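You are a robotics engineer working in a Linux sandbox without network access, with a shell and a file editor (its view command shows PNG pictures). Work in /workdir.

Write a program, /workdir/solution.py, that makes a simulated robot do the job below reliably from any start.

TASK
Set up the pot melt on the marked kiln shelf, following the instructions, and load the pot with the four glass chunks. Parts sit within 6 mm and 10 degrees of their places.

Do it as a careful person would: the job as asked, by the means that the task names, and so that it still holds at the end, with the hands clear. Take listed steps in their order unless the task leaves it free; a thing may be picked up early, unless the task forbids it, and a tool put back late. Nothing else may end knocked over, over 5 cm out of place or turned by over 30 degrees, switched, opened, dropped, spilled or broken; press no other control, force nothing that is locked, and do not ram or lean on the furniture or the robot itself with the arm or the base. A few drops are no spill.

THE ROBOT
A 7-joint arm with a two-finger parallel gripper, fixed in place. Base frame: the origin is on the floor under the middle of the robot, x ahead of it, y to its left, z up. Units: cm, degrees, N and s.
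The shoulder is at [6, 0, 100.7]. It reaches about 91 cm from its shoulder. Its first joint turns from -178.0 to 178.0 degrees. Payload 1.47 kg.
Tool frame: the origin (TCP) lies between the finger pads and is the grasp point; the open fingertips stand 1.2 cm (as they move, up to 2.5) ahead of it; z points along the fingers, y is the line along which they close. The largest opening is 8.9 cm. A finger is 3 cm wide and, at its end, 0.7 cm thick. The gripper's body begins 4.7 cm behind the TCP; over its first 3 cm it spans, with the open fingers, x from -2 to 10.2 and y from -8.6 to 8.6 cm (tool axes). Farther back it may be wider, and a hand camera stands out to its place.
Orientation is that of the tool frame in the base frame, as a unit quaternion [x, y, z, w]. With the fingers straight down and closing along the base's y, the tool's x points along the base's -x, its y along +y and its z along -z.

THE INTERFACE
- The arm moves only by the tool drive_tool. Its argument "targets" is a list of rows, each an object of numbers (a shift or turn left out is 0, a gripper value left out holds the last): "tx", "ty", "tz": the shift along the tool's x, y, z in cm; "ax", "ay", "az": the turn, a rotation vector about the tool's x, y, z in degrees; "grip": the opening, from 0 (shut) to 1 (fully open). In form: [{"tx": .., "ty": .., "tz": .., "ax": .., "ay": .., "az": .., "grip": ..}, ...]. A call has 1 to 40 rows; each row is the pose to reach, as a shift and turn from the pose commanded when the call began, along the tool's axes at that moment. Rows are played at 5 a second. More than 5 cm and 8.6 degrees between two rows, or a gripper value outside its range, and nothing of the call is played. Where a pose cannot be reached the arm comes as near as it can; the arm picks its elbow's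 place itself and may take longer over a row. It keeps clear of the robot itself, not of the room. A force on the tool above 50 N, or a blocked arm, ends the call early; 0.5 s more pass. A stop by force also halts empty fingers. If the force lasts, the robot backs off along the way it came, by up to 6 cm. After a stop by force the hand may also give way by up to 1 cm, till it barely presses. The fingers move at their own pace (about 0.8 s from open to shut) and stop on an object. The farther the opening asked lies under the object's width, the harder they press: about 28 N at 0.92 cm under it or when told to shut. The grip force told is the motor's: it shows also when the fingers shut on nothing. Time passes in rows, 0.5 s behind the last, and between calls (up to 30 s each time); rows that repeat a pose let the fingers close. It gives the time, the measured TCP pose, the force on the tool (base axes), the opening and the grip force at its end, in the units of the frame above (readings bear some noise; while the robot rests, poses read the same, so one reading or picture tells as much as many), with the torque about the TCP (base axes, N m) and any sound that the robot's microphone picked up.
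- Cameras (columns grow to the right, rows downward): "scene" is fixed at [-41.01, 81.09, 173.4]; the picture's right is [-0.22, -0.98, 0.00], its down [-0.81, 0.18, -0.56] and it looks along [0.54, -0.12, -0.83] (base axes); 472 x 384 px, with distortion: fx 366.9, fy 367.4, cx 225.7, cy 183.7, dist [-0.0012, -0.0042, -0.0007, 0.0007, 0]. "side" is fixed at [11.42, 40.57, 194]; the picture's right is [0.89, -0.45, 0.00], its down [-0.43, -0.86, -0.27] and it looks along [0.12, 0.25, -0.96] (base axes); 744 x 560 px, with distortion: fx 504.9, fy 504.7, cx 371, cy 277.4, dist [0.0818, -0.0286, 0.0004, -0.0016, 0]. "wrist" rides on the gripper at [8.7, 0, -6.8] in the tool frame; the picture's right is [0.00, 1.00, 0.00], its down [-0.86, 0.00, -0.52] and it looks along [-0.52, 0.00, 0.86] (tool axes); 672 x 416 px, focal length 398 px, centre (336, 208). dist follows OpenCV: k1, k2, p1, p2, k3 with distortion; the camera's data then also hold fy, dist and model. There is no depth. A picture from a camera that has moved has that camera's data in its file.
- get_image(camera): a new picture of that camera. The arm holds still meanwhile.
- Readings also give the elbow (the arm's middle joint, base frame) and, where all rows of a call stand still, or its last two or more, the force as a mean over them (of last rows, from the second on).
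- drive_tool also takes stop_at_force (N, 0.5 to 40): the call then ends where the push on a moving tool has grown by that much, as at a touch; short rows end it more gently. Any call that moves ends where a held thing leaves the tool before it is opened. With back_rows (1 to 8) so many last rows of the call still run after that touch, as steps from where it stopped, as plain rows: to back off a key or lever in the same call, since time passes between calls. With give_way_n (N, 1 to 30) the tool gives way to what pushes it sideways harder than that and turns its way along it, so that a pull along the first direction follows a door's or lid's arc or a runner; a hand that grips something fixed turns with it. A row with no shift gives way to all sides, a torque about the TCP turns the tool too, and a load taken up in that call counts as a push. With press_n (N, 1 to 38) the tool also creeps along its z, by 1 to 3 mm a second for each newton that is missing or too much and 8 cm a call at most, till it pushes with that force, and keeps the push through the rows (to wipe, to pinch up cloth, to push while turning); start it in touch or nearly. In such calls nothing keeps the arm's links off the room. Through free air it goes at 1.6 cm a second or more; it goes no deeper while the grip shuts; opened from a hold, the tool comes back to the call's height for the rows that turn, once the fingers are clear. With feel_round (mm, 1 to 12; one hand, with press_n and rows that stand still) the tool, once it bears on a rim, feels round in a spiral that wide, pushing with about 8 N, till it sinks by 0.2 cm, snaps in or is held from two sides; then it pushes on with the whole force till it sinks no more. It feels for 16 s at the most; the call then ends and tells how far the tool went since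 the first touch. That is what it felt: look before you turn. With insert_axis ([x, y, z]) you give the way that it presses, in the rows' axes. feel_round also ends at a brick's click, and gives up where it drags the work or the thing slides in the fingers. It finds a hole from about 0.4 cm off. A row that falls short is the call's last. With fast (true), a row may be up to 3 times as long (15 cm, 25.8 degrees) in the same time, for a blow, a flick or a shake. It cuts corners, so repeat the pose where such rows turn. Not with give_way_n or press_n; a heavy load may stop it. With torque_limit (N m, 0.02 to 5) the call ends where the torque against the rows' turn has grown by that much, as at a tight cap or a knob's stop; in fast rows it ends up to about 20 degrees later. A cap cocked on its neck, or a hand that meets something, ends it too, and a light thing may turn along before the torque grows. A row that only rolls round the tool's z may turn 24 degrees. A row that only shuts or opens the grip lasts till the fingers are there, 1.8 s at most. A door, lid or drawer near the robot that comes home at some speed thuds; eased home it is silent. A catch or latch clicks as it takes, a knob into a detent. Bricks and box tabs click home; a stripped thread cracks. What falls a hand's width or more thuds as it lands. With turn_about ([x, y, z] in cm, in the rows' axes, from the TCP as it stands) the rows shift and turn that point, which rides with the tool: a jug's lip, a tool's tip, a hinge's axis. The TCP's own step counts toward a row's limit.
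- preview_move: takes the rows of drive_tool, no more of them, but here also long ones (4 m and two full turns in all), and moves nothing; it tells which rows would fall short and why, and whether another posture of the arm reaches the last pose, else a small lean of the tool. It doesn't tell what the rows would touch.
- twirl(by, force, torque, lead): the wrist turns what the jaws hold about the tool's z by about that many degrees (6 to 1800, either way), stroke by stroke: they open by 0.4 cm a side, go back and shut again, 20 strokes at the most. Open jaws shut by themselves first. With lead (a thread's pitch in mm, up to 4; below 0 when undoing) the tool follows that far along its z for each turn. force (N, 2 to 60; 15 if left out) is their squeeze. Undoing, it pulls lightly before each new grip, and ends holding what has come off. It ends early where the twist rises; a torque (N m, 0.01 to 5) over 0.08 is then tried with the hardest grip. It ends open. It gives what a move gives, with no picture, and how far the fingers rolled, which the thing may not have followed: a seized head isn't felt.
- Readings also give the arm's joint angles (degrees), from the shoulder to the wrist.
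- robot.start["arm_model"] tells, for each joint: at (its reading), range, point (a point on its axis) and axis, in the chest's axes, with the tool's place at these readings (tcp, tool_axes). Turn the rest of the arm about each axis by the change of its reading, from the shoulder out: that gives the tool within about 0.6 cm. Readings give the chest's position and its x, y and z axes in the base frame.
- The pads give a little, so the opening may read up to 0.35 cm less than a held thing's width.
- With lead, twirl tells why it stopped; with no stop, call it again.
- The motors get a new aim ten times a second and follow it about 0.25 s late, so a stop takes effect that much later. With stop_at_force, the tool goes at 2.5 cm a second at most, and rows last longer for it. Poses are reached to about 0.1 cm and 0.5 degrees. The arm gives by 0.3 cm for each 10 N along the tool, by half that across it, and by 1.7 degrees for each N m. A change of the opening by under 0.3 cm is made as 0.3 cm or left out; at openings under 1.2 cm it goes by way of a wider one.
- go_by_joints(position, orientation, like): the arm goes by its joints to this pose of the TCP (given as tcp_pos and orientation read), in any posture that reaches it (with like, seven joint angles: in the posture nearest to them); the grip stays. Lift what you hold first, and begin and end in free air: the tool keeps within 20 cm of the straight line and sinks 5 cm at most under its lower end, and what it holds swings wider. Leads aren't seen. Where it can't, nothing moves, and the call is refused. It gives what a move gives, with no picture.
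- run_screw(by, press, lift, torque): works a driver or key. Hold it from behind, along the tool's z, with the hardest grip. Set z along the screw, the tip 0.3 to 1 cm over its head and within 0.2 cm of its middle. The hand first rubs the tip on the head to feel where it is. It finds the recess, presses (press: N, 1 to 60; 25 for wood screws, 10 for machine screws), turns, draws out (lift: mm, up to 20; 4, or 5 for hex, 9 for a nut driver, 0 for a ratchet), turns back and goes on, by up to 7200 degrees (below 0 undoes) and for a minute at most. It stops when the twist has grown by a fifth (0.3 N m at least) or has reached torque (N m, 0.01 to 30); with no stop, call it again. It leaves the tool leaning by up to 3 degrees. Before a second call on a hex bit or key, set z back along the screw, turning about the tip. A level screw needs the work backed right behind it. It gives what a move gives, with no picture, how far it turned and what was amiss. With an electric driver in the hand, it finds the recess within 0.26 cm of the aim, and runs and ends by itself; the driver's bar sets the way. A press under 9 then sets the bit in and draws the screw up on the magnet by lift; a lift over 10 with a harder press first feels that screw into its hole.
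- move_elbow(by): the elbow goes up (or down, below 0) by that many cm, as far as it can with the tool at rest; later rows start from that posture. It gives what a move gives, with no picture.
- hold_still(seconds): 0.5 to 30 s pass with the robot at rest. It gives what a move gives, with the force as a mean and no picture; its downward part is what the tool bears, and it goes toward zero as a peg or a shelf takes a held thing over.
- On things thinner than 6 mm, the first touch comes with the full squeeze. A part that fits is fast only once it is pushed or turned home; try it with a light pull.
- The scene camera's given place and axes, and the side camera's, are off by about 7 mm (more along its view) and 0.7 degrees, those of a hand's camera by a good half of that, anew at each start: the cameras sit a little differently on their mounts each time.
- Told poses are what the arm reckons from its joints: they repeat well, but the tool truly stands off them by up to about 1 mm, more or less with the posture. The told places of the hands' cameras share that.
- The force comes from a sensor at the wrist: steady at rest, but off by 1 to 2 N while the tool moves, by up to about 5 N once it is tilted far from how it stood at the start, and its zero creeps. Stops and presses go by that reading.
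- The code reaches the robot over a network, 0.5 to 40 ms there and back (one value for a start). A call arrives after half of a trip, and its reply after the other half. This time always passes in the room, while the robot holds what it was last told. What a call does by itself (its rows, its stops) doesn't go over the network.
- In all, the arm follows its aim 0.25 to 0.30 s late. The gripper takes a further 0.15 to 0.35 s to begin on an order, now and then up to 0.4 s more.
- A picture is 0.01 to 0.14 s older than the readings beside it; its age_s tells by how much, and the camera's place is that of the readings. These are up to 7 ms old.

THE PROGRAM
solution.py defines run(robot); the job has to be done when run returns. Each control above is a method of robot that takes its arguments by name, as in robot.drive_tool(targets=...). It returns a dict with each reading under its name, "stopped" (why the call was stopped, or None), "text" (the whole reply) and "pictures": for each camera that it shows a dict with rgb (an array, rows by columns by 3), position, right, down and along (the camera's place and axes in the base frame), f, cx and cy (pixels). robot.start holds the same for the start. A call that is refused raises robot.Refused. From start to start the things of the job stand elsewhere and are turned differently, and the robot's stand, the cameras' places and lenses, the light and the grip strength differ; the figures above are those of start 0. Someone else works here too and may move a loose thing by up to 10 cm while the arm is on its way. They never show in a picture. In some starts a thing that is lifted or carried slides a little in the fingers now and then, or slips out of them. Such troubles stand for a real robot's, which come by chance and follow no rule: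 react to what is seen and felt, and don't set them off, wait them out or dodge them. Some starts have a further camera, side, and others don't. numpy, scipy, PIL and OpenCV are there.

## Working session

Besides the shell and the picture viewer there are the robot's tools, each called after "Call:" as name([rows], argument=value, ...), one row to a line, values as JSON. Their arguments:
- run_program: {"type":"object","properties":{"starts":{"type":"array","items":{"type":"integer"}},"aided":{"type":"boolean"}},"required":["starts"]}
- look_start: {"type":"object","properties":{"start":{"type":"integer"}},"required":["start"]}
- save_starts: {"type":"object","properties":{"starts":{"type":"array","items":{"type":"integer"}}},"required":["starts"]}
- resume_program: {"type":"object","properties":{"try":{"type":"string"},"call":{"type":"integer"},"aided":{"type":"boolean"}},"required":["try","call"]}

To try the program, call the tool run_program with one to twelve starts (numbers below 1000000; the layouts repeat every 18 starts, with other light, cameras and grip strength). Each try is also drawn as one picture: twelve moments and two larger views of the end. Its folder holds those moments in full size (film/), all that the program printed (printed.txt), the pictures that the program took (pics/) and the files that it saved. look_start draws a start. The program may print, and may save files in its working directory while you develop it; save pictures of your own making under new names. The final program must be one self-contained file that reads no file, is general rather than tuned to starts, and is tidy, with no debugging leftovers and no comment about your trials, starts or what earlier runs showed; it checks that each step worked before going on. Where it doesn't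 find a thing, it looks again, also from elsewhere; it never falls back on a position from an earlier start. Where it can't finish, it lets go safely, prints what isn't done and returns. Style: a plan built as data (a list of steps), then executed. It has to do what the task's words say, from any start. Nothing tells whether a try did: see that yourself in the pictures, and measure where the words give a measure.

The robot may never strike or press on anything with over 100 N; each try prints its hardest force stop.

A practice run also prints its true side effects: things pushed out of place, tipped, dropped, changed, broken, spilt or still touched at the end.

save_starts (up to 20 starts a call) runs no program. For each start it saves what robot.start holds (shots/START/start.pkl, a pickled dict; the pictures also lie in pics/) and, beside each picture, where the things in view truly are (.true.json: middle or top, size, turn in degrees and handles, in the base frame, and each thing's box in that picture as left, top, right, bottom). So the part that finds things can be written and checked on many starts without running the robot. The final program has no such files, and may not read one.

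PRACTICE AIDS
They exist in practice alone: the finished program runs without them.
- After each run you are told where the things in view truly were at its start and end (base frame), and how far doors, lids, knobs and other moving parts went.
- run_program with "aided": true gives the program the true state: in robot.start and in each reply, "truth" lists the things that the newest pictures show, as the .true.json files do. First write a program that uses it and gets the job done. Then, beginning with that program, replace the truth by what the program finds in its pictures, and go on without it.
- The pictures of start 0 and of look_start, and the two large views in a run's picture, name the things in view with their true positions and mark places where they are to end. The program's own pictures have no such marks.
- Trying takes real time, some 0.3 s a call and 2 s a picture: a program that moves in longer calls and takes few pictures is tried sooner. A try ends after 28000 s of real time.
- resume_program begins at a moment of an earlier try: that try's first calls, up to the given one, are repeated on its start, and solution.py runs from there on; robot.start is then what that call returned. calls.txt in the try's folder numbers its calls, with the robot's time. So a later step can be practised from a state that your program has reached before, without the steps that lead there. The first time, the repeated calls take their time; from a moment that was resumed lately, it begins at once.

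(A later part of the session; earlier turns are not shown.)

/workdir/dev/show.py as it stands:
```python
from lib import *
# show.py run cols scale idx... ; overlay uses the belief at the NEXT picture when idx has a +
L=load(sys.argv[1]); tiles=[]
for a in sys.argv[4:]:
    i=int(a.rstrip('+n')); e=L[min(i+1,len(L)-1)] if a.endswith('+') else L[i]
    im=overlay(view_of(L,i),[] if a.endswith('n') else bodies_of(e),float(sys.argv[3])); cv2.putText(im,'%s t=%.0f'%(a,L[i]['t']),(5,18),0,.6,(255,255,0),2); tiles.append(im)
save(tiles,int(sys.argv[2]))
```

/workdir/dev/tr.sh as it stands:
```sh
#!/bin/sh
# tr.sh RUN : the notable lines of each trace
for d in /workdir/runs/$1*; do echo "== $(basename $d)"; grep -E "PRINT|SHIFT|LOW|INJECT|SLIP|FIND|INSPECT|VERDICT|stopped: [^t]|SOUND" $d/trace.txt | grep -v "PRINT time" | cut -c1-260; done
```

Call:
run_program(starts=[18,19,20,21,22,23], aided=true)

```text
start 18: the program ran to its end; ended at 776 s after 464 calls; force stops 0; side effects: none; picture: runs/017_start18/film.png
truly, at the start (base frame, cm): marked kiln shelf middle [50.0, 49.2, 69.2], turned -38.0 degrees; steel ring middle [27.5, 52.7, 69.6], turned -41.0 degrees; notched kiln post middle [31.1, 65.4, 71.0], turned -35.0 degrees; notched kiln post middle [15.9, 55.5, 71.0], turned -67.0 degrees; notched kiln post middle [37.8, 64.8, 71.0], turned -69.0 degrees; notched kiln post middle [24.3, 74.9, 71.0], turned -34.0 degrees; ceramic bar middle [57.2, 37.8, 69.1], turned 45.0 degrees; ceramic bar middle [61.0, 34.7, 69.1], turned 58.0 degrees; clay melt pot middle [69.4, 28.1, 71.3], turned -47.0 degrees; blue glass chunk middle [58.5, 23.2, 69.5], turned -47.0 degrees; white glass chunk middle [60.6, 10.8, 69.4], turned -52.0 degrees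; green glass chunk middle [51.2, 24.3, 69.5], turned -12.0 degrees; yellow glass chunk middle [46.0, 31.1, 69.5], turned 27.0 degrees
truly, at the end (base frame, cm): marked kiln shelf middle [50.0, 49.3, 69.2], turned -38.0 degrees; steel ring middle [50.2, 49.2, 71.0], turned -62.0 degrees; notched kiln post middle [57.6, 47.2, 72.4], turned 142.0 degrees; notched kiln post middle [46.1, 56.0, 72.4], turned -38.0 degrees; notched kiln post middle [42.6, 51.4, 72.4], turned -38.0 degrees; notched kiln post middle [54.0, 42.6, 72.4], turned -38.0 degrees; ceramic bar middle [57.2, 37.8, 69.1], turned 45.0 degrees; ceramic bar middle [60.1, 41.5, 70.4], turned 18.0 degrees; clay melt pot middle [69.4, 28.1, 71.3], turned -47.0 degrees; blue glass chunk middle [58.5, 23.2, 69.5], turned -47.0 degrees; white glass chunk middle [60.6, 10.8, 69.4], turned -52.0 degrees; green glass chunk middle [51.2, 24.3, 69.5], turned -12.0 degrees; yellow glass chunk middle [46.0, 31.1, 69.5], turned 27.0 degrees; glass kiln plug middle [45.9, 66.8, 79.5], turned -45.0 degrees; leaflet middle [78.5, 60.6, 81.8], turned -49.0 degrees
truly, parts that move: program dial turns from 0 (shut) to 240 (open) degrees: 0 at the start, 0 to 0 on the way, 0 at the end; kiln power switch turns from 0 (shut) to 24 (open) degrees: 0 at the start, 0 to 0 on the way, 0 at the end
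Putting a post on the far right square: injected slip.
Putting a post on the far right square: injected slip.
Putting a bar in the far notches: the bar was not where it had been.
Putting a bar in the far notches: injected slip.
Putting a bar in the far notches: the way down was not free.
Putting a bar in the far notches: the way down was not free.
Putting a bar in the far notches: the way down was not free.
Putting a bar in the far notches: the way down was not free.
Putting a bar in the far notches: the way down was not free.
Putting a bar in the far notches: the way down was not free.
Putting a bar in the far notches: the way down was not free.
Putting a bar in the far notches: the way down was not free.
Putting a bar in the far notches: the way down was not free.
Putting a bar in the far notches: the way down was not free.
Not done: a bar in the far notches; a bar in the near notches; the pot on the bars; the yellow chunk in the pot; the green chunk in the pot; the white chunk in the pot; the blue chunk in the pot.
time 776.0 calls 295 pics 148 cpu 73

start 19: the program ran to its end; ended at 788 s after 461 calls; force stops 0; side effects: none; picture: runs/017_start19/film.png
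truly, at the start (base frame, cm): marked kiln shelf middle [55.7, 33.5, 69.2], turned -41.0 degrees; steel ring middle [32.2, 37.0, 69.6], turned 26.0 degrees; notched kiln post middle [32.1, 55.7, 71.0], turned -11.0 degrees; notched kiln post middle [38.6, 48.1, 71.0], turned -22.0 degrees; notched kiln post middle [27.8, 47.1, 71.0], turned -64.0 degrees; notched kiln post middle [23.1, 43.2, 71.0], turned -50.0 degrees; ceramic bar middle [47.7, 18.2, 69.1], turned -63.0 degrees; ceramic bar middle [67.6, 26.5, 69.1], turned 39.0 degrees; clay melt pot middle [78.0, 14.0, 71.3], turned -77.0 degrees; blue glass chunk middle [72.2, 4.9, 69.5], turned -31.0 degrees; white glass chunk middle [64.6, 0.3, 69.4], turned -12.0 degrees; green glass chunk middle [65.7, 15.9, 69.5], turned -15.0 degrees; yellow glass chunk middle [60.3, 11.7, 69.5], turned -133.0 degrees
truly, at the end (base frame, cm): marked kiln shelf middle [55.7, 33.5, 69.2], turned -41.0 degrees; steel ring middle [55.7, 33.4, 71.0], turned -2.0 degrees; notched kiln post middle [59.2, 26.5, 72.4], turned -41.0 degrees; notched kiln post middle [52.2, 40.3, 72.4], turned -41.0 degrees; notched kiln post middle [63.0, 30.9, 72.4], turned -41.0 degrees; notched kiln post middle [48.4, 36.1, 72.4], turned -41.0 degrees; ceramic bar middle [57.5, 35.6, 74.7], turned -41.0 degrees; ceramic bar middle [53.8, 31.3, 74.7], turned -42.0 degrees; clay melt pot middle [55.7, 33.5, 77.5], turned -63.0 degrees; blue glass chunk middle [58.4, 33.2, 77.3], turned 127.0 degrees; white glass chunk middle [56.3, 34.8, 76.8], turned 43.0 degrees; green glass chunk middle [56.1, 31.5, 76.9], turned 39.0 degrees; yellow glass chunk middle [54.1, 33.6, 76.9], turned -40.0 degrees; glass kiln plug middle [53.0, 52.7, 79.5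], turned -45.0 degrees; leaflet middle [83.2, 49.8, 81.8], turned -43.0 degrees; glass rod middle [63.1, 75.6, 86.8], turned -45.0 degrees
truly, parts that move: program dial turns from 0 (shut) to 240 (open) degrees: 0 at the start, 0 to 0 on the way, 0 at the end; kiln power switch turns from 0 (shut) to 24 (open) degrees: 0 at the start, 0 to 0 on the way, 0 at the end
Putting the ring on the circle: injected slip.
Putting a post on the near left square: the post was not where it had been.
Putting the pot on the bars: injected slip.
Putting the blue chunk in the pot: injected slip.
The pot melt is set up and loaded.
time 787.3 calls 303 pics 141 cpu 106

start 20: the program ran to its end; ended at 1060 s after 604 calls; force stops 0; side effects: none; picture: runs/017_start20/film.png
truly, at the start (base frame, cm): marked kiln shelf middle [46.6, 48.2, 69.2], turned -60.0 degrees; steel ring middle [9.2, 77.3, 69.6], turned 39.0 degrees; notched kiln post middle [34.7, 59.3, 71.0], turned -76.0 degrees; notched kiln post middle [17.7, 56.5, 71.0], turned -19.0 degrees; notched kiln post middle [27.4, 63.2, 71.0], turned -59.0 degrees; notched kiln post middle [26.1, 56.9, 71.0], turned -54.0 degrees; ceramic bar middle [61.8, 38.9, 69.1], turned 49.0 degrees; ceramic bar middle [63.1, 33.4, 69.1], turned 51.0 degrees; clay melt pot middle [70.1, 20.2, 71.3], turned 51.0 degrees; blue glass chunk middle [51.0, 23.8, 69.5], turned -69.0 degrees; white glass chunk middle [61.0, 15.8, 69.4], turned -64.0 degrees; green glass chunk middle [66.4, 29.3, 69.5], turned -25.0 degrees; yellow glass chunk middle [43.4, 29.6, 69.5], turned -16.0 degrees
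truly, at the end (base frame, cm): marked kiln shelf middle [46.6, 48.2, 69.2], turned -60.0 degrees; steel ring middle [46.6, 48.2, 71.0], turned 26.0 degrees; notched kiln post middle [40.5, 53.0, 72.4], turned -60.0 degrees; notched kiln post middle [45.5, 56.0, 72.4], turned -60.0 degrees; notched kiln post middle [47.6, 40.5, 72.4], turned -60.0 degrees; notched kiln post middle [52.7, 43.4, 72.4], turned -60.0 degrees; ceramic bar middle [49.2, 49.6, 74.7], turned 120.0 degrees; ceramic bar middle [44.1, 46.8, 74.7], turned 119.0 degrees; clay melt pot middle [46.6, 48.2, 77.5], turned 46.0 degrees; blue glass chunk middle [48.0, 47.2, 76.9], turned -148.0 degrees; white glass chunk middle [46.9, 49.7, 76.8], turned -59.0 degrees; green glass chunk middle [46.0, 46.0, 76.9], turned -56.0 degrees; yellow glass chunk middle [44.9, 48.7, 76.9], turned 28.0 degrees; glass kiln plug middle [45.9, 66.8, 79.5], turned -45.0 degrees; leaflet middle [79.0, 58.1, 81.8], turned -54.0 degrees; glass rod middle [56.1, 89.7, 86.8], turned -45.0 degrees
truly, parts that move: program dial turns from 0 (shut) to 240 (open) degrees: 0 at the start, 0 to 0 on the way, 0 at the end; kiln stop button slides from 0 (shut) to 3 (open) mm: -0 at the start, -0 to -0 on the way, -0 at the end; kiln power switch turns from 0 (shut) to 24 (open) degrees: 0 at the start, 0 to 0 on the way, 0 at the end
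Putting the ring on the circle: injected slip.
A ring is not seen where it was; looking for it.
Putting the ring on the circle: a ring had been moved.
A ring is not seen where it was; looking for it.
Putting the ring on the circle: a ring had been moved.
A ring is not seen where it was; looking for it.
Putting the ring on the circle: a ring had been moved.
A ring is not seen where it was; looking for it.
Putting the ring on the circle: a ring had been moved.
Putting the ring on the circle: there is no way to take a ring and put it down; making room first.
Making room: there is no way to take a ring and put it down.
A ring is not seen where it was; looking for it.
Putting the ring on the circle: a ring had been moved.
A post is not seen where it was; looking for it.
Putting the ring on the circle: the ring was not where it had been.
Putting the pot on the bars: injected slip.
Putting the blue chunk in the pot: injected slip.
The pot melt is set up and loaded.
time 1059.2 calls 381 pics 205 cpu 91

start 21: the program ran to its end; ended at 1026 s after 622 calls; force stops 0; side effects: none; picture: runs/017_start21/film.png
truly, at the start (base frame, cm): marked kiln shelf middle [52.4, 50.1, 69.2], turned -42.0 degrees; steel ring middle [31.0, 55.3, 69.6], turned 15.0 degrees; notched kiln post middle [22.3, 61.9, 71.0], turned -20.0 degrees; notched kiln post middle [15.4, 70.3, 71.0], turned -63.0 degrees; notched kiln post middle [31.9, 72.3, 71.0], turned -57.0 degrees; notched kiln post middle [34.7, 67.4, 71.0], turned -33.0 degrees; ceramic bar middle [60.2, 38.5, 69.1], turned -138.0 degrees; ceramic bar middle [60.4, 32.5, 69.1], turned 52.0 degrees; clay melt pot middle [76.2, 32.2, 71.3], turned -45.0 degrees; blue glass chunk middle [62.5,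 24.2, 69.5], turned -74.0 degrees; white glass chunk middle [67.1, 20.6, 69.4], turned -63.0 degrees; green glass chunk middle [65.8, 27.6, 69.5], turned -73.0 degrees; yellow glass chunk middle [72.6, 22.4, 69.5], turned 120.0 degrees
truly, at the end (base frame, cm): marked kiln shelf middle [52.4, 50.1, 69.2], turned -42.0 degrees; steel ring middle [52.5, 50.0, 71.0], turned -27.0 degrees; notched kiln post middle [49.1, 57.1, 72.4], turned -42.0 degrees; notched kiln post middle [59.7, 47.5, 72.4], turned 138.0 degrees; notched kiln post middle [45.1, 52.7, 72.4], turned 138.0 degrees; notched kiln post middle [55.9, 43.1, 72.4], turned -42.0 degrees; ceramic bar middle [50.5, 47.9, 74.7], turned 138.0 degrees; ceramic bar middle [54.3, 52.3, 74.7], turned -42.0 degrees; clay melt pot middle [52.5, 49.9, 77.5], turned -50.0 degrees; blue glass chunk middle [54.7, 50.3, 77.0], turned 52.0 degrees; white glass chunk middle [52.7, 51.6, 76.9], turned -33.0 degrees; green glass chunk middle [52.7, 47.2, 76.9], turned 138.0 degrees; yellow glass chunk middle [51.2, 49.6, 76.8], turned 135.0 degrees; glass kiln plug middle [49.4, 70.4, 79.5], turned -45.0 degrees; leaflet middle [78.8, 59.0, 81.8], turned -44.0 degrees; glass rod middle [59.6, 93.2, 86.8], turned -45.0 degrees
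truly, parts that move: kiln power switch turns from 0 (shut) to 24 (open) degrees: 0 at the start, 0 to 0 on the way, 0 at the end; program dial turns from 0 (shut) to 240 (open) degrees: 0 at the start, 0 to 0 on the way, 0 at the end
Putting a post on the far left square: injected slip.
Putting a post on the far right square: injected slip.
Putting a bar in the far notches: the bar was not where it had been.
Putting a bar in the far notches: a move was stopped: stopped in row 6: the held thing left the tool; the commanded pose is now the measured one.
Putting the pot on the bars: injected slip.
Putting the yellow chunk in the pot: injected slip.
Putting the white chunk in the pot: injected slip.
Putting the blue chunk in the pot: injected slip.
The pot melt is set up and loaded.
time 1025.2 calls 416 pics 183 cpu 87

start 22: the program ran to its end; ended at 767 s after 459 calls; force stops 0; side effects: none; picture: runs/017_start22/film.png
truly, at the start (base frame, cm): marked kiln shelf middle [38.4, 23.1, 69.2], turned -128.0 degrees; steel ring middle [26.1, 37.3, 69.6], turned 48.0 degrees; notched kiln post middle [12.4, 40.4, 71.0], turned -45.0 degrees; notched kiln post middle [8.0, 48.5, 71.0], turned -40.0 degrees; notched kiln post middle [21.3, 52.6, 71.0], turned -38.0 degrees; notched kiln post middle [29.8, 52.2, 71.0], turned -81.0 degrees; ceramic bar middle [55.1, 18.3, 69.1], turned 39.0 degrees; ceramic bar middle [59.6, 14.3, 69.1], turned 49.0 degrees; clay melt pot middle [68.6, 8.2, 71.3], turned -37.0 degrees; blue glass chunk middle [50.2, 0.1, 69.5], turned -41.0 degrees; white glass chunk middle [51.6, 5.3, 69.4], turned -28.0 degrees; green glass chunk middle [57.3, 5.8, 69.5], turned -41.0 degrees; yellow glass chunk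 middle [43.8, 7.8, 69.5], turned -34.0 degrees; glass kiln plug middle [42.4, 49.1, 79.5], turned -45.0 degrees; leaflet middle [73.5, 43.6, 81.8], turned -38.0 degrees
truly, at the end (base frame, cm): marked kiln shelf middle [38.4, 23.2, 69.2], turned -128.0 degrees; steel ring middle [38.5, 23.1, 71.0], turned 40.0 degrees; notched kiln post middle [45.3, 27.0, 72.4], turned 52.0 degrees; notched kiln post middle [36.3, 15.7, 72.4], turned -128.0 degrees; notched kiln post middle [40.7, 30.5, 72.4], turned -129.0 degrees; notched kiln post middle [31.8, 19.3, 72.4], turned -128.0 degrees; ceramic bar middle [40.8, 21.3, 74.7], turned 52.0 degrees; ceramic bar middle [36.3, 24.9, 74.7], turned 52.0 degrees; clay melt pot middle [38.6, 23.0, 77.5], turned -19.0 degrees; blue glass chunk middle [39.4, 21.0, 76.9], turned -37.0 degrees; white glass chunk middle [40.0, 23.4, 76.8], turned -34.0 degrees; green glass chunk middle [37.2, 22.4, 76.9], turned 47.0 degrees; yellow glass chunk middle [38.2, 24.7, 77.0], turned 51.0 degrees; glass kiln plug middle [42.4, 49.1, 79.5], turned -45.0 degrees; leaflet middle [73.5, 43.6, 81.8], turned -38.0 degrees
truly, parts that move: kiln power switch turns from 0 (shut) to 24 (open) degrees: 0 at the start, 0 to 0 on the way, 0 at the end; program dial turns from 0 (shut) to 240 (open) degrees: 0 at the start, 0 to 0 on the way, 0 at the end
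Putting a post on the far left square: injected slip.
Putting the pot on the bars: injected slip.
Putting the yellow chunk in the pot: injected slip.
The pot melt is set up and loaded.
time 765.2 calls 303 pics 139 cpu 66

start 23: the program ran to its end; ended at 1062 s after 605 calls; force stops 0; side effects: none; picture: runs/017_start23/film.png
truly, at the start (base frame, cm): marked kiln shelf middle [50.3, 46.4, 69.2], turned -46.0 degrees; steel ring middle [29.1, 53.9, 69.6], turned 176.0 degrees; notched kiln post middle [15.8, 57.2, 71.0], turned -29.0 degrees; notched kiln post middle [12.9, 70.0, 71.0], turned -46.0 degrees; notched kiln post middle [25.6, 65.5, 71.0], turned -41.0 degrees; notched kiln post middle [23.6, 70.7, 71.0], turned -48.0 degrees; ceramic bar middle [57.6, 34.9, 69.1], turned 40.0 degrees; ceramic bar middle [61.9, 32.9, 69.1], turned 45.0 degrees; clay melt pot middle [70.2, 29.1, 71.3], turned -115.0 degrees; blue glass chunk middle [56.5, 18.2, 69.5], turned -92.0 degrees; white glass chunk middle [64.9, 16.8, 69.4], turned -39.0 degrees; green glass chunk middle [53.8, 22.6, 69.5], turned -51.0 degrees; yellow glass chunk middle [46.8, 28.1, 69.5], turned 15.0 degrees
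truly, at the end (base frame, cm): marked kiln shelf middle [50.3, 46.4, 69.2], turned -46.0 degrees; steel ring middle [50.4, 46.5, 71.0], turned 130.0 degrees; notched kiln post middle [47.4, 53.7, 72.4], turned -46.0 degrees; notched kiln post middle [53.2, 39.2, 72.4], turned -46.0 degrees; notched kiln post middle [57.3, 43.3, 72.4], turned 134.0 degrees; notched kiln post middle [43.3, 49.6, 72.4], turned 134.0 degrees; ceramic bar middle [48.5, 44.3, 74.7], turned 133.0 degrees; ceramic bar middle [52.4, 48.5, 74.7], turned 134.0 degrees; clay melt pot middle [50.4, 46.5, 77.5], turned -75.0 degrees; blue glass chunk middle [51.8, 46.1, 77.0], turned 140.0 degrees; white glass chunk middle [50.6, 48.4, 76.8], turned -54.0 degrees; green glass chunk middle [49.7, 45.0, 76.9], turned -35.0 degrees; yellow glass chunk middle [48.5, 46.8, 76.9], turned 135.0 degrees; glass kiln plug middle [45.9, 66.8, 79.5], turned -45.0 degrees; leaflet middle [77.4, 65.0, 81.8], turned -39.0 degrees; glass rod middle [56.1, 89.7, 86.8], turned -45.0 degrees
truly, parts that move: program dial turns from 0 (shut) to 240 (open) degrees: 0 at the start, 0 to 0 on the way, 0 at the end; kiln power switch turns from 0 (shut) to 24 (open) degrees: 0 at the start, 0 to 0 on the way, 0 at the end; kiln stop button slides from 0 (shut) to 3 (open) mm: -0 at the start, -0 to -0 on the way, -0 at the end
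Putting a post on the near left square: injected slip.
Putting a bar in the far notches: injected slip.
Putting a bar in the far notches: the bar sits 0.5 cm and 0 degrees off.
Putting the pot on the bars: injected slip.
Putting the green chunk in the pot: injected slip.
A blue chunk is not seen where it was; looking for it.
Putting the blue chunk in the pot: injected slip.
The pot melt is set up and loaded.
time 1060.7 calls 399 pics 185 cpu 104
```

```bash
cd /workdir && dev/tr.sh 017 | grep -v "INSPECT\|LOW" | cut -c1-230
```

```text
== 017_start18
[188] INJECT drop post [37.8 61.  81.6] shelf frame [-16.9   1.7  13. ]
[191] PRINT Putting a post on the far right square: injected slip.
[213]   FIND_AGAIN post (37.66 61.05 68.53 y145.8 t0.0) -> (34.78 62.10 69.81 y113.6 t90.0) post sc 0.79 err [0.05 0.12 0.01] a-0 tilt90 pic 33
[247] INJECT drop post [28.7 54.6 82.5] shelf frame [-20.2  -8.9  14. ]
[250] PRINT Putting a post on the far right square: injected slip.
[272]   FIND_AGAIN post (29.89 55.21 69.81 y113.6 t90.0) -> (28.13 62.98 69.81 y54.4 t90.0) post sc 0.74 err [0.01 0.06 0.01] a89 tilt90 pic 45
[347]   FIND_AGAIN post (26.48 50.51 68.82 y134.8 t12.0) -> (26.53 50.36 68.53 y134.6 t0.0) post sc 0.79 err [ 0.03  0.06 -0.03] a-0 tilt0 pic 59
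[486]   FIND_AGAIN bar (61.03 34.70 68.52 y57.6 t0.0) -> (67.13 36.68 68.49 y57.8 t4.7) bar sc 0.81 err [-0.03  0.05 -0.01] a-0 tilt0 pic 87
[486] PRINT Putting a bar in the far notches: the bar was not where it had been.
[509] INJECT drop bar [60.6 44.8 81. ] shelf frame [11.1  2.9 12.5]
[512] PRINT Putting a bar in the far notches: injected slip.
[541]   FIND_AGAIN bar (57.98 44.53 68.49 y57.7 t4.7) -> (65.48 61.95 68.58 y130.7 t6.5) bar sc 0.50 err [ 5.24 20.91 -1.12] a-71 tilt93 pic 97
[565] PRINT Putting a bar in the far notches: the way down was not free.
[588] PRINT Putting a bar in the far notches: the way down was not free.
[611] PRINT Putting a bar in the far notches: the way down was not free.
[633] PRINT Putting a bar in the far notches: the way down was not free.
[656] PRINT Putting a bar in the far notches: the way down was not free.
[680] PRINT Putting a bar in the far notches: the way down was not free.
[703] PRINT Putting a bar in the far notches: the way down was not free.
[726] PRINT Putting a bar in the far notches: the way down was not free.
[749] PRINT Putting a bar in the far notches: the way down was not free.
[773] PRINT Putting a bar in the far notches: the way down was not free.
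[776] PRINT Not done: a bar in the far notches; a bar in the near notches; the pot on the bars; the yellow chunk in the pot; the green chunk in the pot; the white chunk in the pot; the blue chunk in the pot.
[776] VERDICT ring 0.22 post 0.15 post 0.02 post 0.08 post 0.11 bar 14.04/83 bar 13.76/56 pot 29.40 bl(22.8 -15.3 -7.4 a9 t0) wh(32.1 -23.8 -7.5 a14 t0) gr(16.3 -19.0 -7.4 a26 t0) ye(8.1 -16.8 -7.4 a-25 t0)
== 017_start19
[137] INJECT drop ring [42.9 32.1 78.4] shelf frame [-8.7 -9.4 10. ]
[140] PRINT Putting the ring on the circle: injected slip.
[161]   FIND_AGAIN ring (39.53 35.81 68.45 y0.0 t0.0) -> (37.29 33.70 69.16 y0.2 t7.9) ring sc 0.87 err [-0.05 -0.05 -0.05] a-0 tilt8 pic 23
[319]   FIND_AGAIN post (23.07 43.21 68.45 y130.3 t0.0) -> (27.94 37.64 68.45 y137.0 t0.0) post sc 0.83 err [-0.06 -0.06 -0.11] a-0 tilt0 pic 54
[319] PRINT Putting a post on the near left square: the post was not where it had been.
[485] INJECT drop pot [65.3 25.  83.1] shelf frame [12.9 -0.  14.6]
[488] PRINT Putting the pot on the bars: injected slip.
[509]   FIND_AGAIN pot (68.71 21.95 68.45 y0.0 t0.0) -> (66.99 23.25 68.45 y0.1 t0.0) pot sc 0.86 err [-0.01  0.05 -0.05] a-0 tilt0 pic 91
[696]    SOUND {'heard': 'thud'}
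[696] INJECT drop blue chunk [64.3 18.  85.5] shelf frame [16.7 -5.9 17. ]
[699] PRINT Putting the blue chunk in the pot: injected slip.
[719]   FIND_AGAIN blue chunk (65.32 18.35 68.45 y59.2 t0.0) -> (67.50 -0.68 68.45 y61.2 t0.0) blue chunk sc 0.84 err [-0.    0.02 -0.1 ] a0 tilt0 pic 128
[787] PRINT The pot melt is set up and loaded.
[787] VERDICT ring 0.10 post 0.09 post 0.12 post 0.07 post 0.07 bar 0.14 bar 0.01 pot 0.00 bl(2.2 1.5 0.4 a12 t57) wh(-0.4 1.4 -0.1 a-6 t0) gr(1.6 -1.2 0.0 a-10 t0) ye(-1.3 -1.0 0.0 a1 t0)
== 017_start20
[112] INJECT drop ring [33.5 57.8 79.6] shelf frame [-14.8  -6.7  11. ]
[115] PRINT Putting the ring on the circle: injected slip.
[156]   FIND_AGAIN ring (29.92 61.23 68.50 y-0.0 t0.0) -> (71.46 20.49 68.50 y0.0 t0.0) ring sc 0.15 err [ 41.66 -41.51  -2.9 ] a-0 tilt37 pic 25
[175] PRINT A ring is not seen where it was; looking for it.
[202]   FIND_AGAIN ring (71.46 20.49 68.50 y0.0 t0.0) -> (71.34 19.82 69.74 y-120.3 t26.3) ring sc 0.44 err [ 41.08 -42.01  -1.77] a-0 tilt37 pic 35
[202] PRINT Putting the ring on the circle: a ring had been moved.
[206] PRINT A ring is not seen where it was; looking for it.
[234]   FIND_AGAIN ring (71.34 19.82 69.74 y-120.3 t26.3) -> (71.22 19.88 69.96 y-111.8 t24.3) ring sc 0.43 err [ 40.99 -42.    -1.53] a0 tilt37 pic 42
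[234] PRINT Putting the ring on the circle: a ring had been moved.
[238] PRINT A ring is not seen where it was; looking for it.
[266]   FIND_AGAIN ring (71.22 19.88 69.96 y-111.8 t24.3) -> (71.10 19.89 70.01 y-104.3 t22.8) ring sc 0.44 err [ 40.89 -42.01  -1.48] a-0 tilt37 pic 49
[266] PRINT Putting the ring on the circle: a ring had been moved.
[270] PRINT A ring is not seen where it was; looking for it.
[297]   FIND_AGAIN ring (71.10 19.89 70.01 y-104.3 t22.8) -> (71.00 20.11 70.10 y-100.1 t20.6) ring sc 0.46 err [ 40.82 -41.82  -1.37] a-0 tilt37 pic 56
[297] PRINT Putting the ring on the circle: a ring had been moved.
[304] PRINT Putting the ring on the circle: there is no way to take a ring and put it down; making room first.
[305] PRINT Making room: there is no way to take a ring and put it down.
[364]   FIND_AGAIN pot (13.59 70.65 68.53 y45.1 t0.2) -> (13.60 70.86 68.50 y0.1 t0.0) pot sc 0.91 err [0.   0.06 0.  ] a-0 tilt0 pic 69
[371] PRINT A ring is not seen where it was; looking for it.
[413]   FIND_AGAIN ring (71.04 20.32 70.10 y-86.8 t20.6) -> (29.60 63.13 68.50 y0.0 t0.0) ring sc 0.32 err [-0.1   0.33 -2.4 ] a-0 tilt30 pic 81
[413] PRINT Putting the ring on the circle: a ring had been moved.
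[429] PRINT A post is not seen where it was; looking for it.
[443]   FIND_AGAIN post (27.35 63.25 68.50 y121.1 t0.0) -> (29.20 62.20 68.50 y144.1 t0.0) post sc 0.83 err [ 0.    0.1  -0.06] a0 tilt0 pic 89
[480]   FIND_AGAIN ring (29.59 63.16 68.50 y0.0 t0.0) -> (30.11 62.58 71.10 y-114.5 t29.7) ring sc 0.85 err [-0.05  0.07  0.06] a0 tilt30 pic 97
[480] PRINT Putting the ring on the circle: the ring was not where it had been.
[766] INJECT drop pot [17.6 68.4 82.5] shelf frame [-31.9 -15.2  14. ]
[769] PRINT Putting the pot on the bars: injected slip.
[790]   FIND_AGAIN pot (13.74 70.75 68.50 y0.1 t0.0) -> (14.95 70.79 68.50 y0.1 t0.0) pot sc 0.91 err [0.05 0.09 0.  ] a-0 tilt0 pic 158
[966]    SOUND {'heard': 'thud'}
[966] INJECT drop blue chunk [49.3 30.3 85.5] shelf frame [16.9 -6.5 17. ]
[969] PRINT Putting the blue chunk in the pot: injected slip.
[989]   FIND_AGAIN blue chunk (50.16 30.56 68.50 y20.9 t0.0) -> (54.54 36.21 68.50 y40.9 t0.0) blue chunk sc 0.81 err [ 0.04  0.01 -0.05] a1 tilt0 pic 192
[1059] PRINT The pot melt is set up and loaded.
[1059] VERDICT ring 0.00 post 0.02 post 0.12 post 0.09 post 0.02 bar 0.10 bar 0.05 pot 0.00 bl(1.6 0.7 0.0 a-2 t0) wh(-1.1 1.0 -0.1 a1 t0) gr(1.6 -1.6 0.0 a4 t0) ye(-1.3 -1.2 0.0 a-2 t0)
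== 017_start21
[130] INJECT drop post [22.3 61.6 81.5] shelf frame [-30.2 -11.7  12.9]
[133] PRINT Putting a post on the far left square: injected slip.
[154]   FIND_AGAIN post (22.39 61.89 68.52 y159.9 t0.0) -> (22.50 61.58 68.52 y164.9 t0.0) post sc 0.86 err [ 0.   -0.12 -0.04] a-1 tilt0 pic 25
[212]    SOUND {'heard': 'thud'}
[212] INJECT drop post [23.4 65.8 82.5] shelf frame [-32.1  -7.8  14. ]
[215] PRINT Putting a post on the far right square: injected slip.
[237]   FIND_AGAIN post (23.61 65.98 68.52 y116.4 t0.0) -> (20.10 67.99 69.80 y-63.7 t90.0) post sc 0.75 err [ 0.02 -0.07  0.  ] a-12 tilt90 pic 41
[297]   FIND_AGAIN post (33.57 54.81 69.77 y-151.0 t89.9) -> (33.40 54.75 69.80 y-96.0 t90.0) post sc 0.78 err [-0.01 -0.13  0.  ] a-66 tilt90 pic 52
[368]   FIND_AGAIN post (31.52 56.05 68.61 y-30.0 t0.0) -> (31.53 55.95 68.52 y150.1 t0.0) post sc 0.84 err [ 0.03 -0.05 -0.04] a0 tilt0 pic 63
[518]   FIND_AGAIN bar (60.41 32.38 68.51 y52.1 t0.0) -> (57.64 27.37 68.51 y51.7 t0.0) bar sc 0.86 err [-0.06 -0.03  0.01] a-0 tilt0 pic 90
[518] PRINT Putting a bar in the far notches: the bar was not where it had been.
[538]    SLIP at [57.7 27.5 74.3]
[538] PRINT Putting a bar in the far notches: a move was stopped: stopped in row 6: the held thing left the tool; the commanded pose is now the measured one.
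[560]   FIND_AGAIN bar (57.72 27.49 68.51 y51.6 t0.0) -> (58.50 26.57 68.51 y51.1 t0.0) bar sc 0.87 err [-0.   -0.03  0.01] a0 tilt90 pic 98
[660] INJECT drop pot [71.8 31.  81.2] shelf frame [27.1 -1.2 12.7]
[663] PRINT Putting the pot on the bars: injected slip.
[685]   FIND_AGAIN pot (76.00 32.18 68.52 y0.0 t0.0) -> (72.55 31.43 68.52 y0.0 t0.0) pot sc 0.86 err [-0.05 -0.07  0.02] a0 tilt0 pic 121
[739] INJECT drop yellow chunk [73.2 22.7 80.6] shelf frame [33.7 -6.3 12. ]
[742] PRINT Putting the yellow chunk in the pot: injected slip.
[764]   FIND_AGAIN yellow chunk (72.70 22.34 68.52 y119.1 t0.0) -> (75.51 27.41 68.52 y27.7 t0.0) yellow chunk sc 0.87 err [ 0.01 -0.09  0.07] a-0 tilt177 pic 137
[859] INJECT drop white chunk [67.9 21.  77.9] shelf frame [ 30.9 -11.1   9.4]
[862] PRINT Putting the white chunk in the pot: injected slip.
[884]   FIND_AGAIN white chunk (67.14 20.54 68.52 y26.8 t0.0) -> (59.09 21.67 68.52 y18.5 t0.0) white chunk sc 0.78 err [-0.21 -0.03 -0.03] a-3 tilt112 pic 158
[952] INJECT drop blue chunk [61.6 23.8 85.6] shelf frame [ 24.4 -13.3  17. ]
[955] PRINT Putting the blue chunk in the pot: injected slip.
[976]   FIND_AGAIN blue chunk (62.46 24.07 68.52 y106.3 t0.0) -> (74.35 24.99 68.52 y20.2 t0.0) blue chunk sc 0.62 err [ 0.15 -0.11 -0.13] a-9 tilt80 pic 173
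[1025] PRINT The pot melt is set up and loaded.
[1025] VERDICT ring 0.14 post 0.11 post 0.06 post 0.06 post 0.09 bar 0.06 bar 0.06 pot 0.22 bl(1.6 1.7 0.1 a-4 t80) wh(-0.8 1.3 0.0 a9 t115) gr(2.2 -2.0 0.0 a0 t106) ye(-0.6 -1.2 -0.1 a3 t177)
== 017_start22
[128] INJECT drop post [18.3 38.  81.5] shelf frame [  0.8 -25.1  13. ]
[131] PRINT Putting a post on the far left square: injected slip.
[154]   FIND_AGAIN post (18.28 38.10 68.45 y135.3 t0.0) -> (16.86 39.47 69.73 y89.0 t90.0) post sc 0.74 err [ 0.04 -0.07 -0.07] a39 tilt90 pic 26
[214]   FIND_AGAIN post (24.65 40.70 68.67 y59.8 t12.0) -> (24.65 40.64 68.45 y59.4 t0.0) post sc 0.83 err [ 0.05 -0.06 -0.11] a0 tilt0 pic 37
[462] INJECT drop pot [44.8 21.6 83.4] shelf frame [-2.7  5.9 14.9]
[465] PRINT Putting the pot on the bars: injected slip.
[496]   FIND_AGAIN pot (48.02 18.46 68.45 y0.0 t0.0) -> (49.84 17.44 68.73 y41.7 t9.4) pot sc 0.84 err [-0.   -0.04 -0.11] a-0 tilt9 pic 89
[564] INJECT drop yellow chunk [42.8  8.4 79.2] shelf frame [ 8.9 12.5 10.8]
[567] PRINT Putting the yellow chunk in the pot: injected slip.
[589]   FIND_AGAIN yellow chunk (43.81 7.74 68.45 y55.8 t0.0) -> (42.53 6.70 68.45 y71.7 t0.0) yellow chunk sc 0.69 err [-0.07  0.   -0.2 ] a1 tilt85 pic 108
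[765] PRINT The pot melt is set up and loaded.
[765] VERDICT ring 0.14 post 0.20 post 0.06 post 0.22 post 0.12 bar 0.16 bar 0.20 pot 0.28 bl(1.1 2.1 0.0 a-1 t0) wh(-1.1 1.1 -0.1 a-4 t0) gr(1.4 -0.5 0.0 a5 t0) ye(-1.1 -1.1 0.1 a1 t85)
== 017_start23
[262] INJECT drop post [24.  70.3 82. ] shelf frame [-35.4  -2.4  13.5]
[266] PRINT Putting a post on the near left square: injected slip.
[289]   FIND_AGAIN post (23.67 70.71 68.44 y132.1 t0.0) -> (24.64 71.76 69.72 y134.4 t90.0) post sc 0.86 err [-0.02  0.07 -0.08] a0 tilt90 pic 44
[352]   FIND_AGAIN post (29.95 49.77 69.92 y-120.0 t89.8) -> (30.02 49.77 69.72 y60.3 t90.0) post sc 0.86 err [-0.   -0.02 -0.08] a0 tilt90 pic 55
[416]   FIND_AGAIN post (27.81 51.00 68.59 y-150.0 t0.5) -> (27.83 50.97 68.44 y29.6 t0.0) post sc 0.78 err [-0.07  0.07 -0.12] a-0 tilt0 pic 66
[521] INJECT drop bar [58.3 35.1 79.8] shelf frame [13.7 -2.1 11.3]
[524] PRINT Putting a bar in the far notches: injected slip.
[546]   FIND_AGAIN bar (59.38 37.88 68.43 y45.0 t0.0) -> (58.18 37.06 69.70 y75.9 t9.9) bar sc 0.80 err [-0.12  0.12 -0.11] a-0 tilt88 pic 89
[592] PRINT Putting a bar in the far notches: the bar sits 0.5 cm and 0 degrees off.
[698] INJECT drop pot [66.1 31.4 82.4] shelf frame [21.8  0.9 14. ]
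[701] PRINT Putting the pot on the bars: injected slip.
[723]   FIND_AGAIN pot (69.88 29.30 68.44 y0.1 t0.0) -> (65.68 32.55 68.44 y0.1 t0.0) pot sc 0.88 err [-0.02  0.05 -0.06] a-0 tilt0 pic 125
[838] INJECT drop green chunk [53.3 23.5 85. ] shelf frame [ 18.6 -13.8  16.5]
[841] PRINT Putting the green chunk in the pot: injected slip.
[866]   FIND_AGAIN green chunk (53.76 22.84 68.44 y38.2 t0.0) -> (51.14 17.78 68.44 y17.0 t0.0) green chunk sc 0.78 err [-0.06  0.08 -0.11] a-18 tilt115 pic 150
[871] PRINT A blue chunk is not seen where it was; looking for it.
[885]   FIND_AGAIN blue chunk (56.51 18.23 68.44 y-1.5 t0.0) -> (58.21 15.44 68.44 y25.0 t0.0) blue chunk sc 0.81 err [ 0.01  0.04 -0.11] a-1 tilt0 pic 155
[985] INJECT drop blue chunk [57.3 15.2 84.7] shelf frame [ 27.4 -16.6  16.2]
[988] PRINT Putting the blue chunk in the pot: injected slip.
[1010]   FIND_AGAIN blue chunk (58.14 15.57 68.44 y26.6 t0.0) -> (61.59 9.96 68.44 y26.7 t0.0) blue chunk sc 0.81 err [-0.01 -0.04 -0.11] a1 tilt110 pic 175
[1061] PRINT The pot melt is set up and loaded.
[1061] VERDICT ring 0.14 post 0.11 post 0.02 post 0.11 post 0.09 bar 0.30 bar 0.09 pot 0.14 bl(1.3 0.9 0.1 a6 t83) wh(-1.2 1.6 -0.1 a8 t0) gr(0.6 -1.4 0.0 a11 t108) ye(-1.5 -1.0 0.0 a1 t0)
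```

```bash
cd /workdir && python3 dev/show.py 017_start18 3 0.9 89n 91n 92+ 95n 96+ 97+ && cp /tmp/a.png /tmp/b.png && python3 dev/show.py 017_start20 3 0.9 14n 15n 16n 24+ 80+ 96+; sed -n '/INJECT drop bar/,+14p' runs/017_start18/trace.txt | cut -c1-200
```

```text
[509] INJECT drop bar [60.6 44.8 81. ] shelf frame [11.1  2.9 12.5]
[512] PRINT Putting a bar in the far notches: injected slip.
[541]   FIND_AGAIN bar (57.98 44.53 68.49 y57.7 t4.7) -> (65.48 61.95 68.58 y130.7 t6.5) bar sc 0.50 err [ 5.24 20.91 -1.12] a-71 tilt93 pic 97
[555] INSPECT pic 100 ring 0.74 post 0.72 post 0.76 post 0.74 post 0.80
[557] bar cost 6.0 open 2.3 tilt 24/24 roll -8/87 spare 18.2/3.3
[562]   aim pic 102 (57.23 37.86 68.52 y44.7 t0.0) err [0.03 0.06 0.02] a-0 tilt0 q [ 29  36   7 113   1   7 -12]
[565]    stopped: touch [-0.4, -0.7, 1.2]
[565] PRINT Putting a bar in the far notches: the way down was not free.
[577] INSPECT pic 105 ring 0.74 post 0.74 post 0.75 post 0.75 post 0.78
[580] bar cost 6.1 open 2.3 tilt 24/24 roll -8/87 spare 18.2/3.3
[585]   aim pic 107 (57.25 37.85 68.52 y44.8 t0.0) err [0.05 0.05 0.02] a-0 tilt0 q [ 26  36  10 113  -6   8  -6]
[588]    stopped: touch [-0.1, -0.2, 0.2]
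[588] PRINT Putting a bar in the far notches: the way down was not free.
[600] INSPECT pic 110 ring 0.74 post 0.74 post 0.76 post 0.74 post 0.78
[603] bar cost 6.2 open 2.3 tilt 24/24 roll -8/87 spare 18.2/3.3
```

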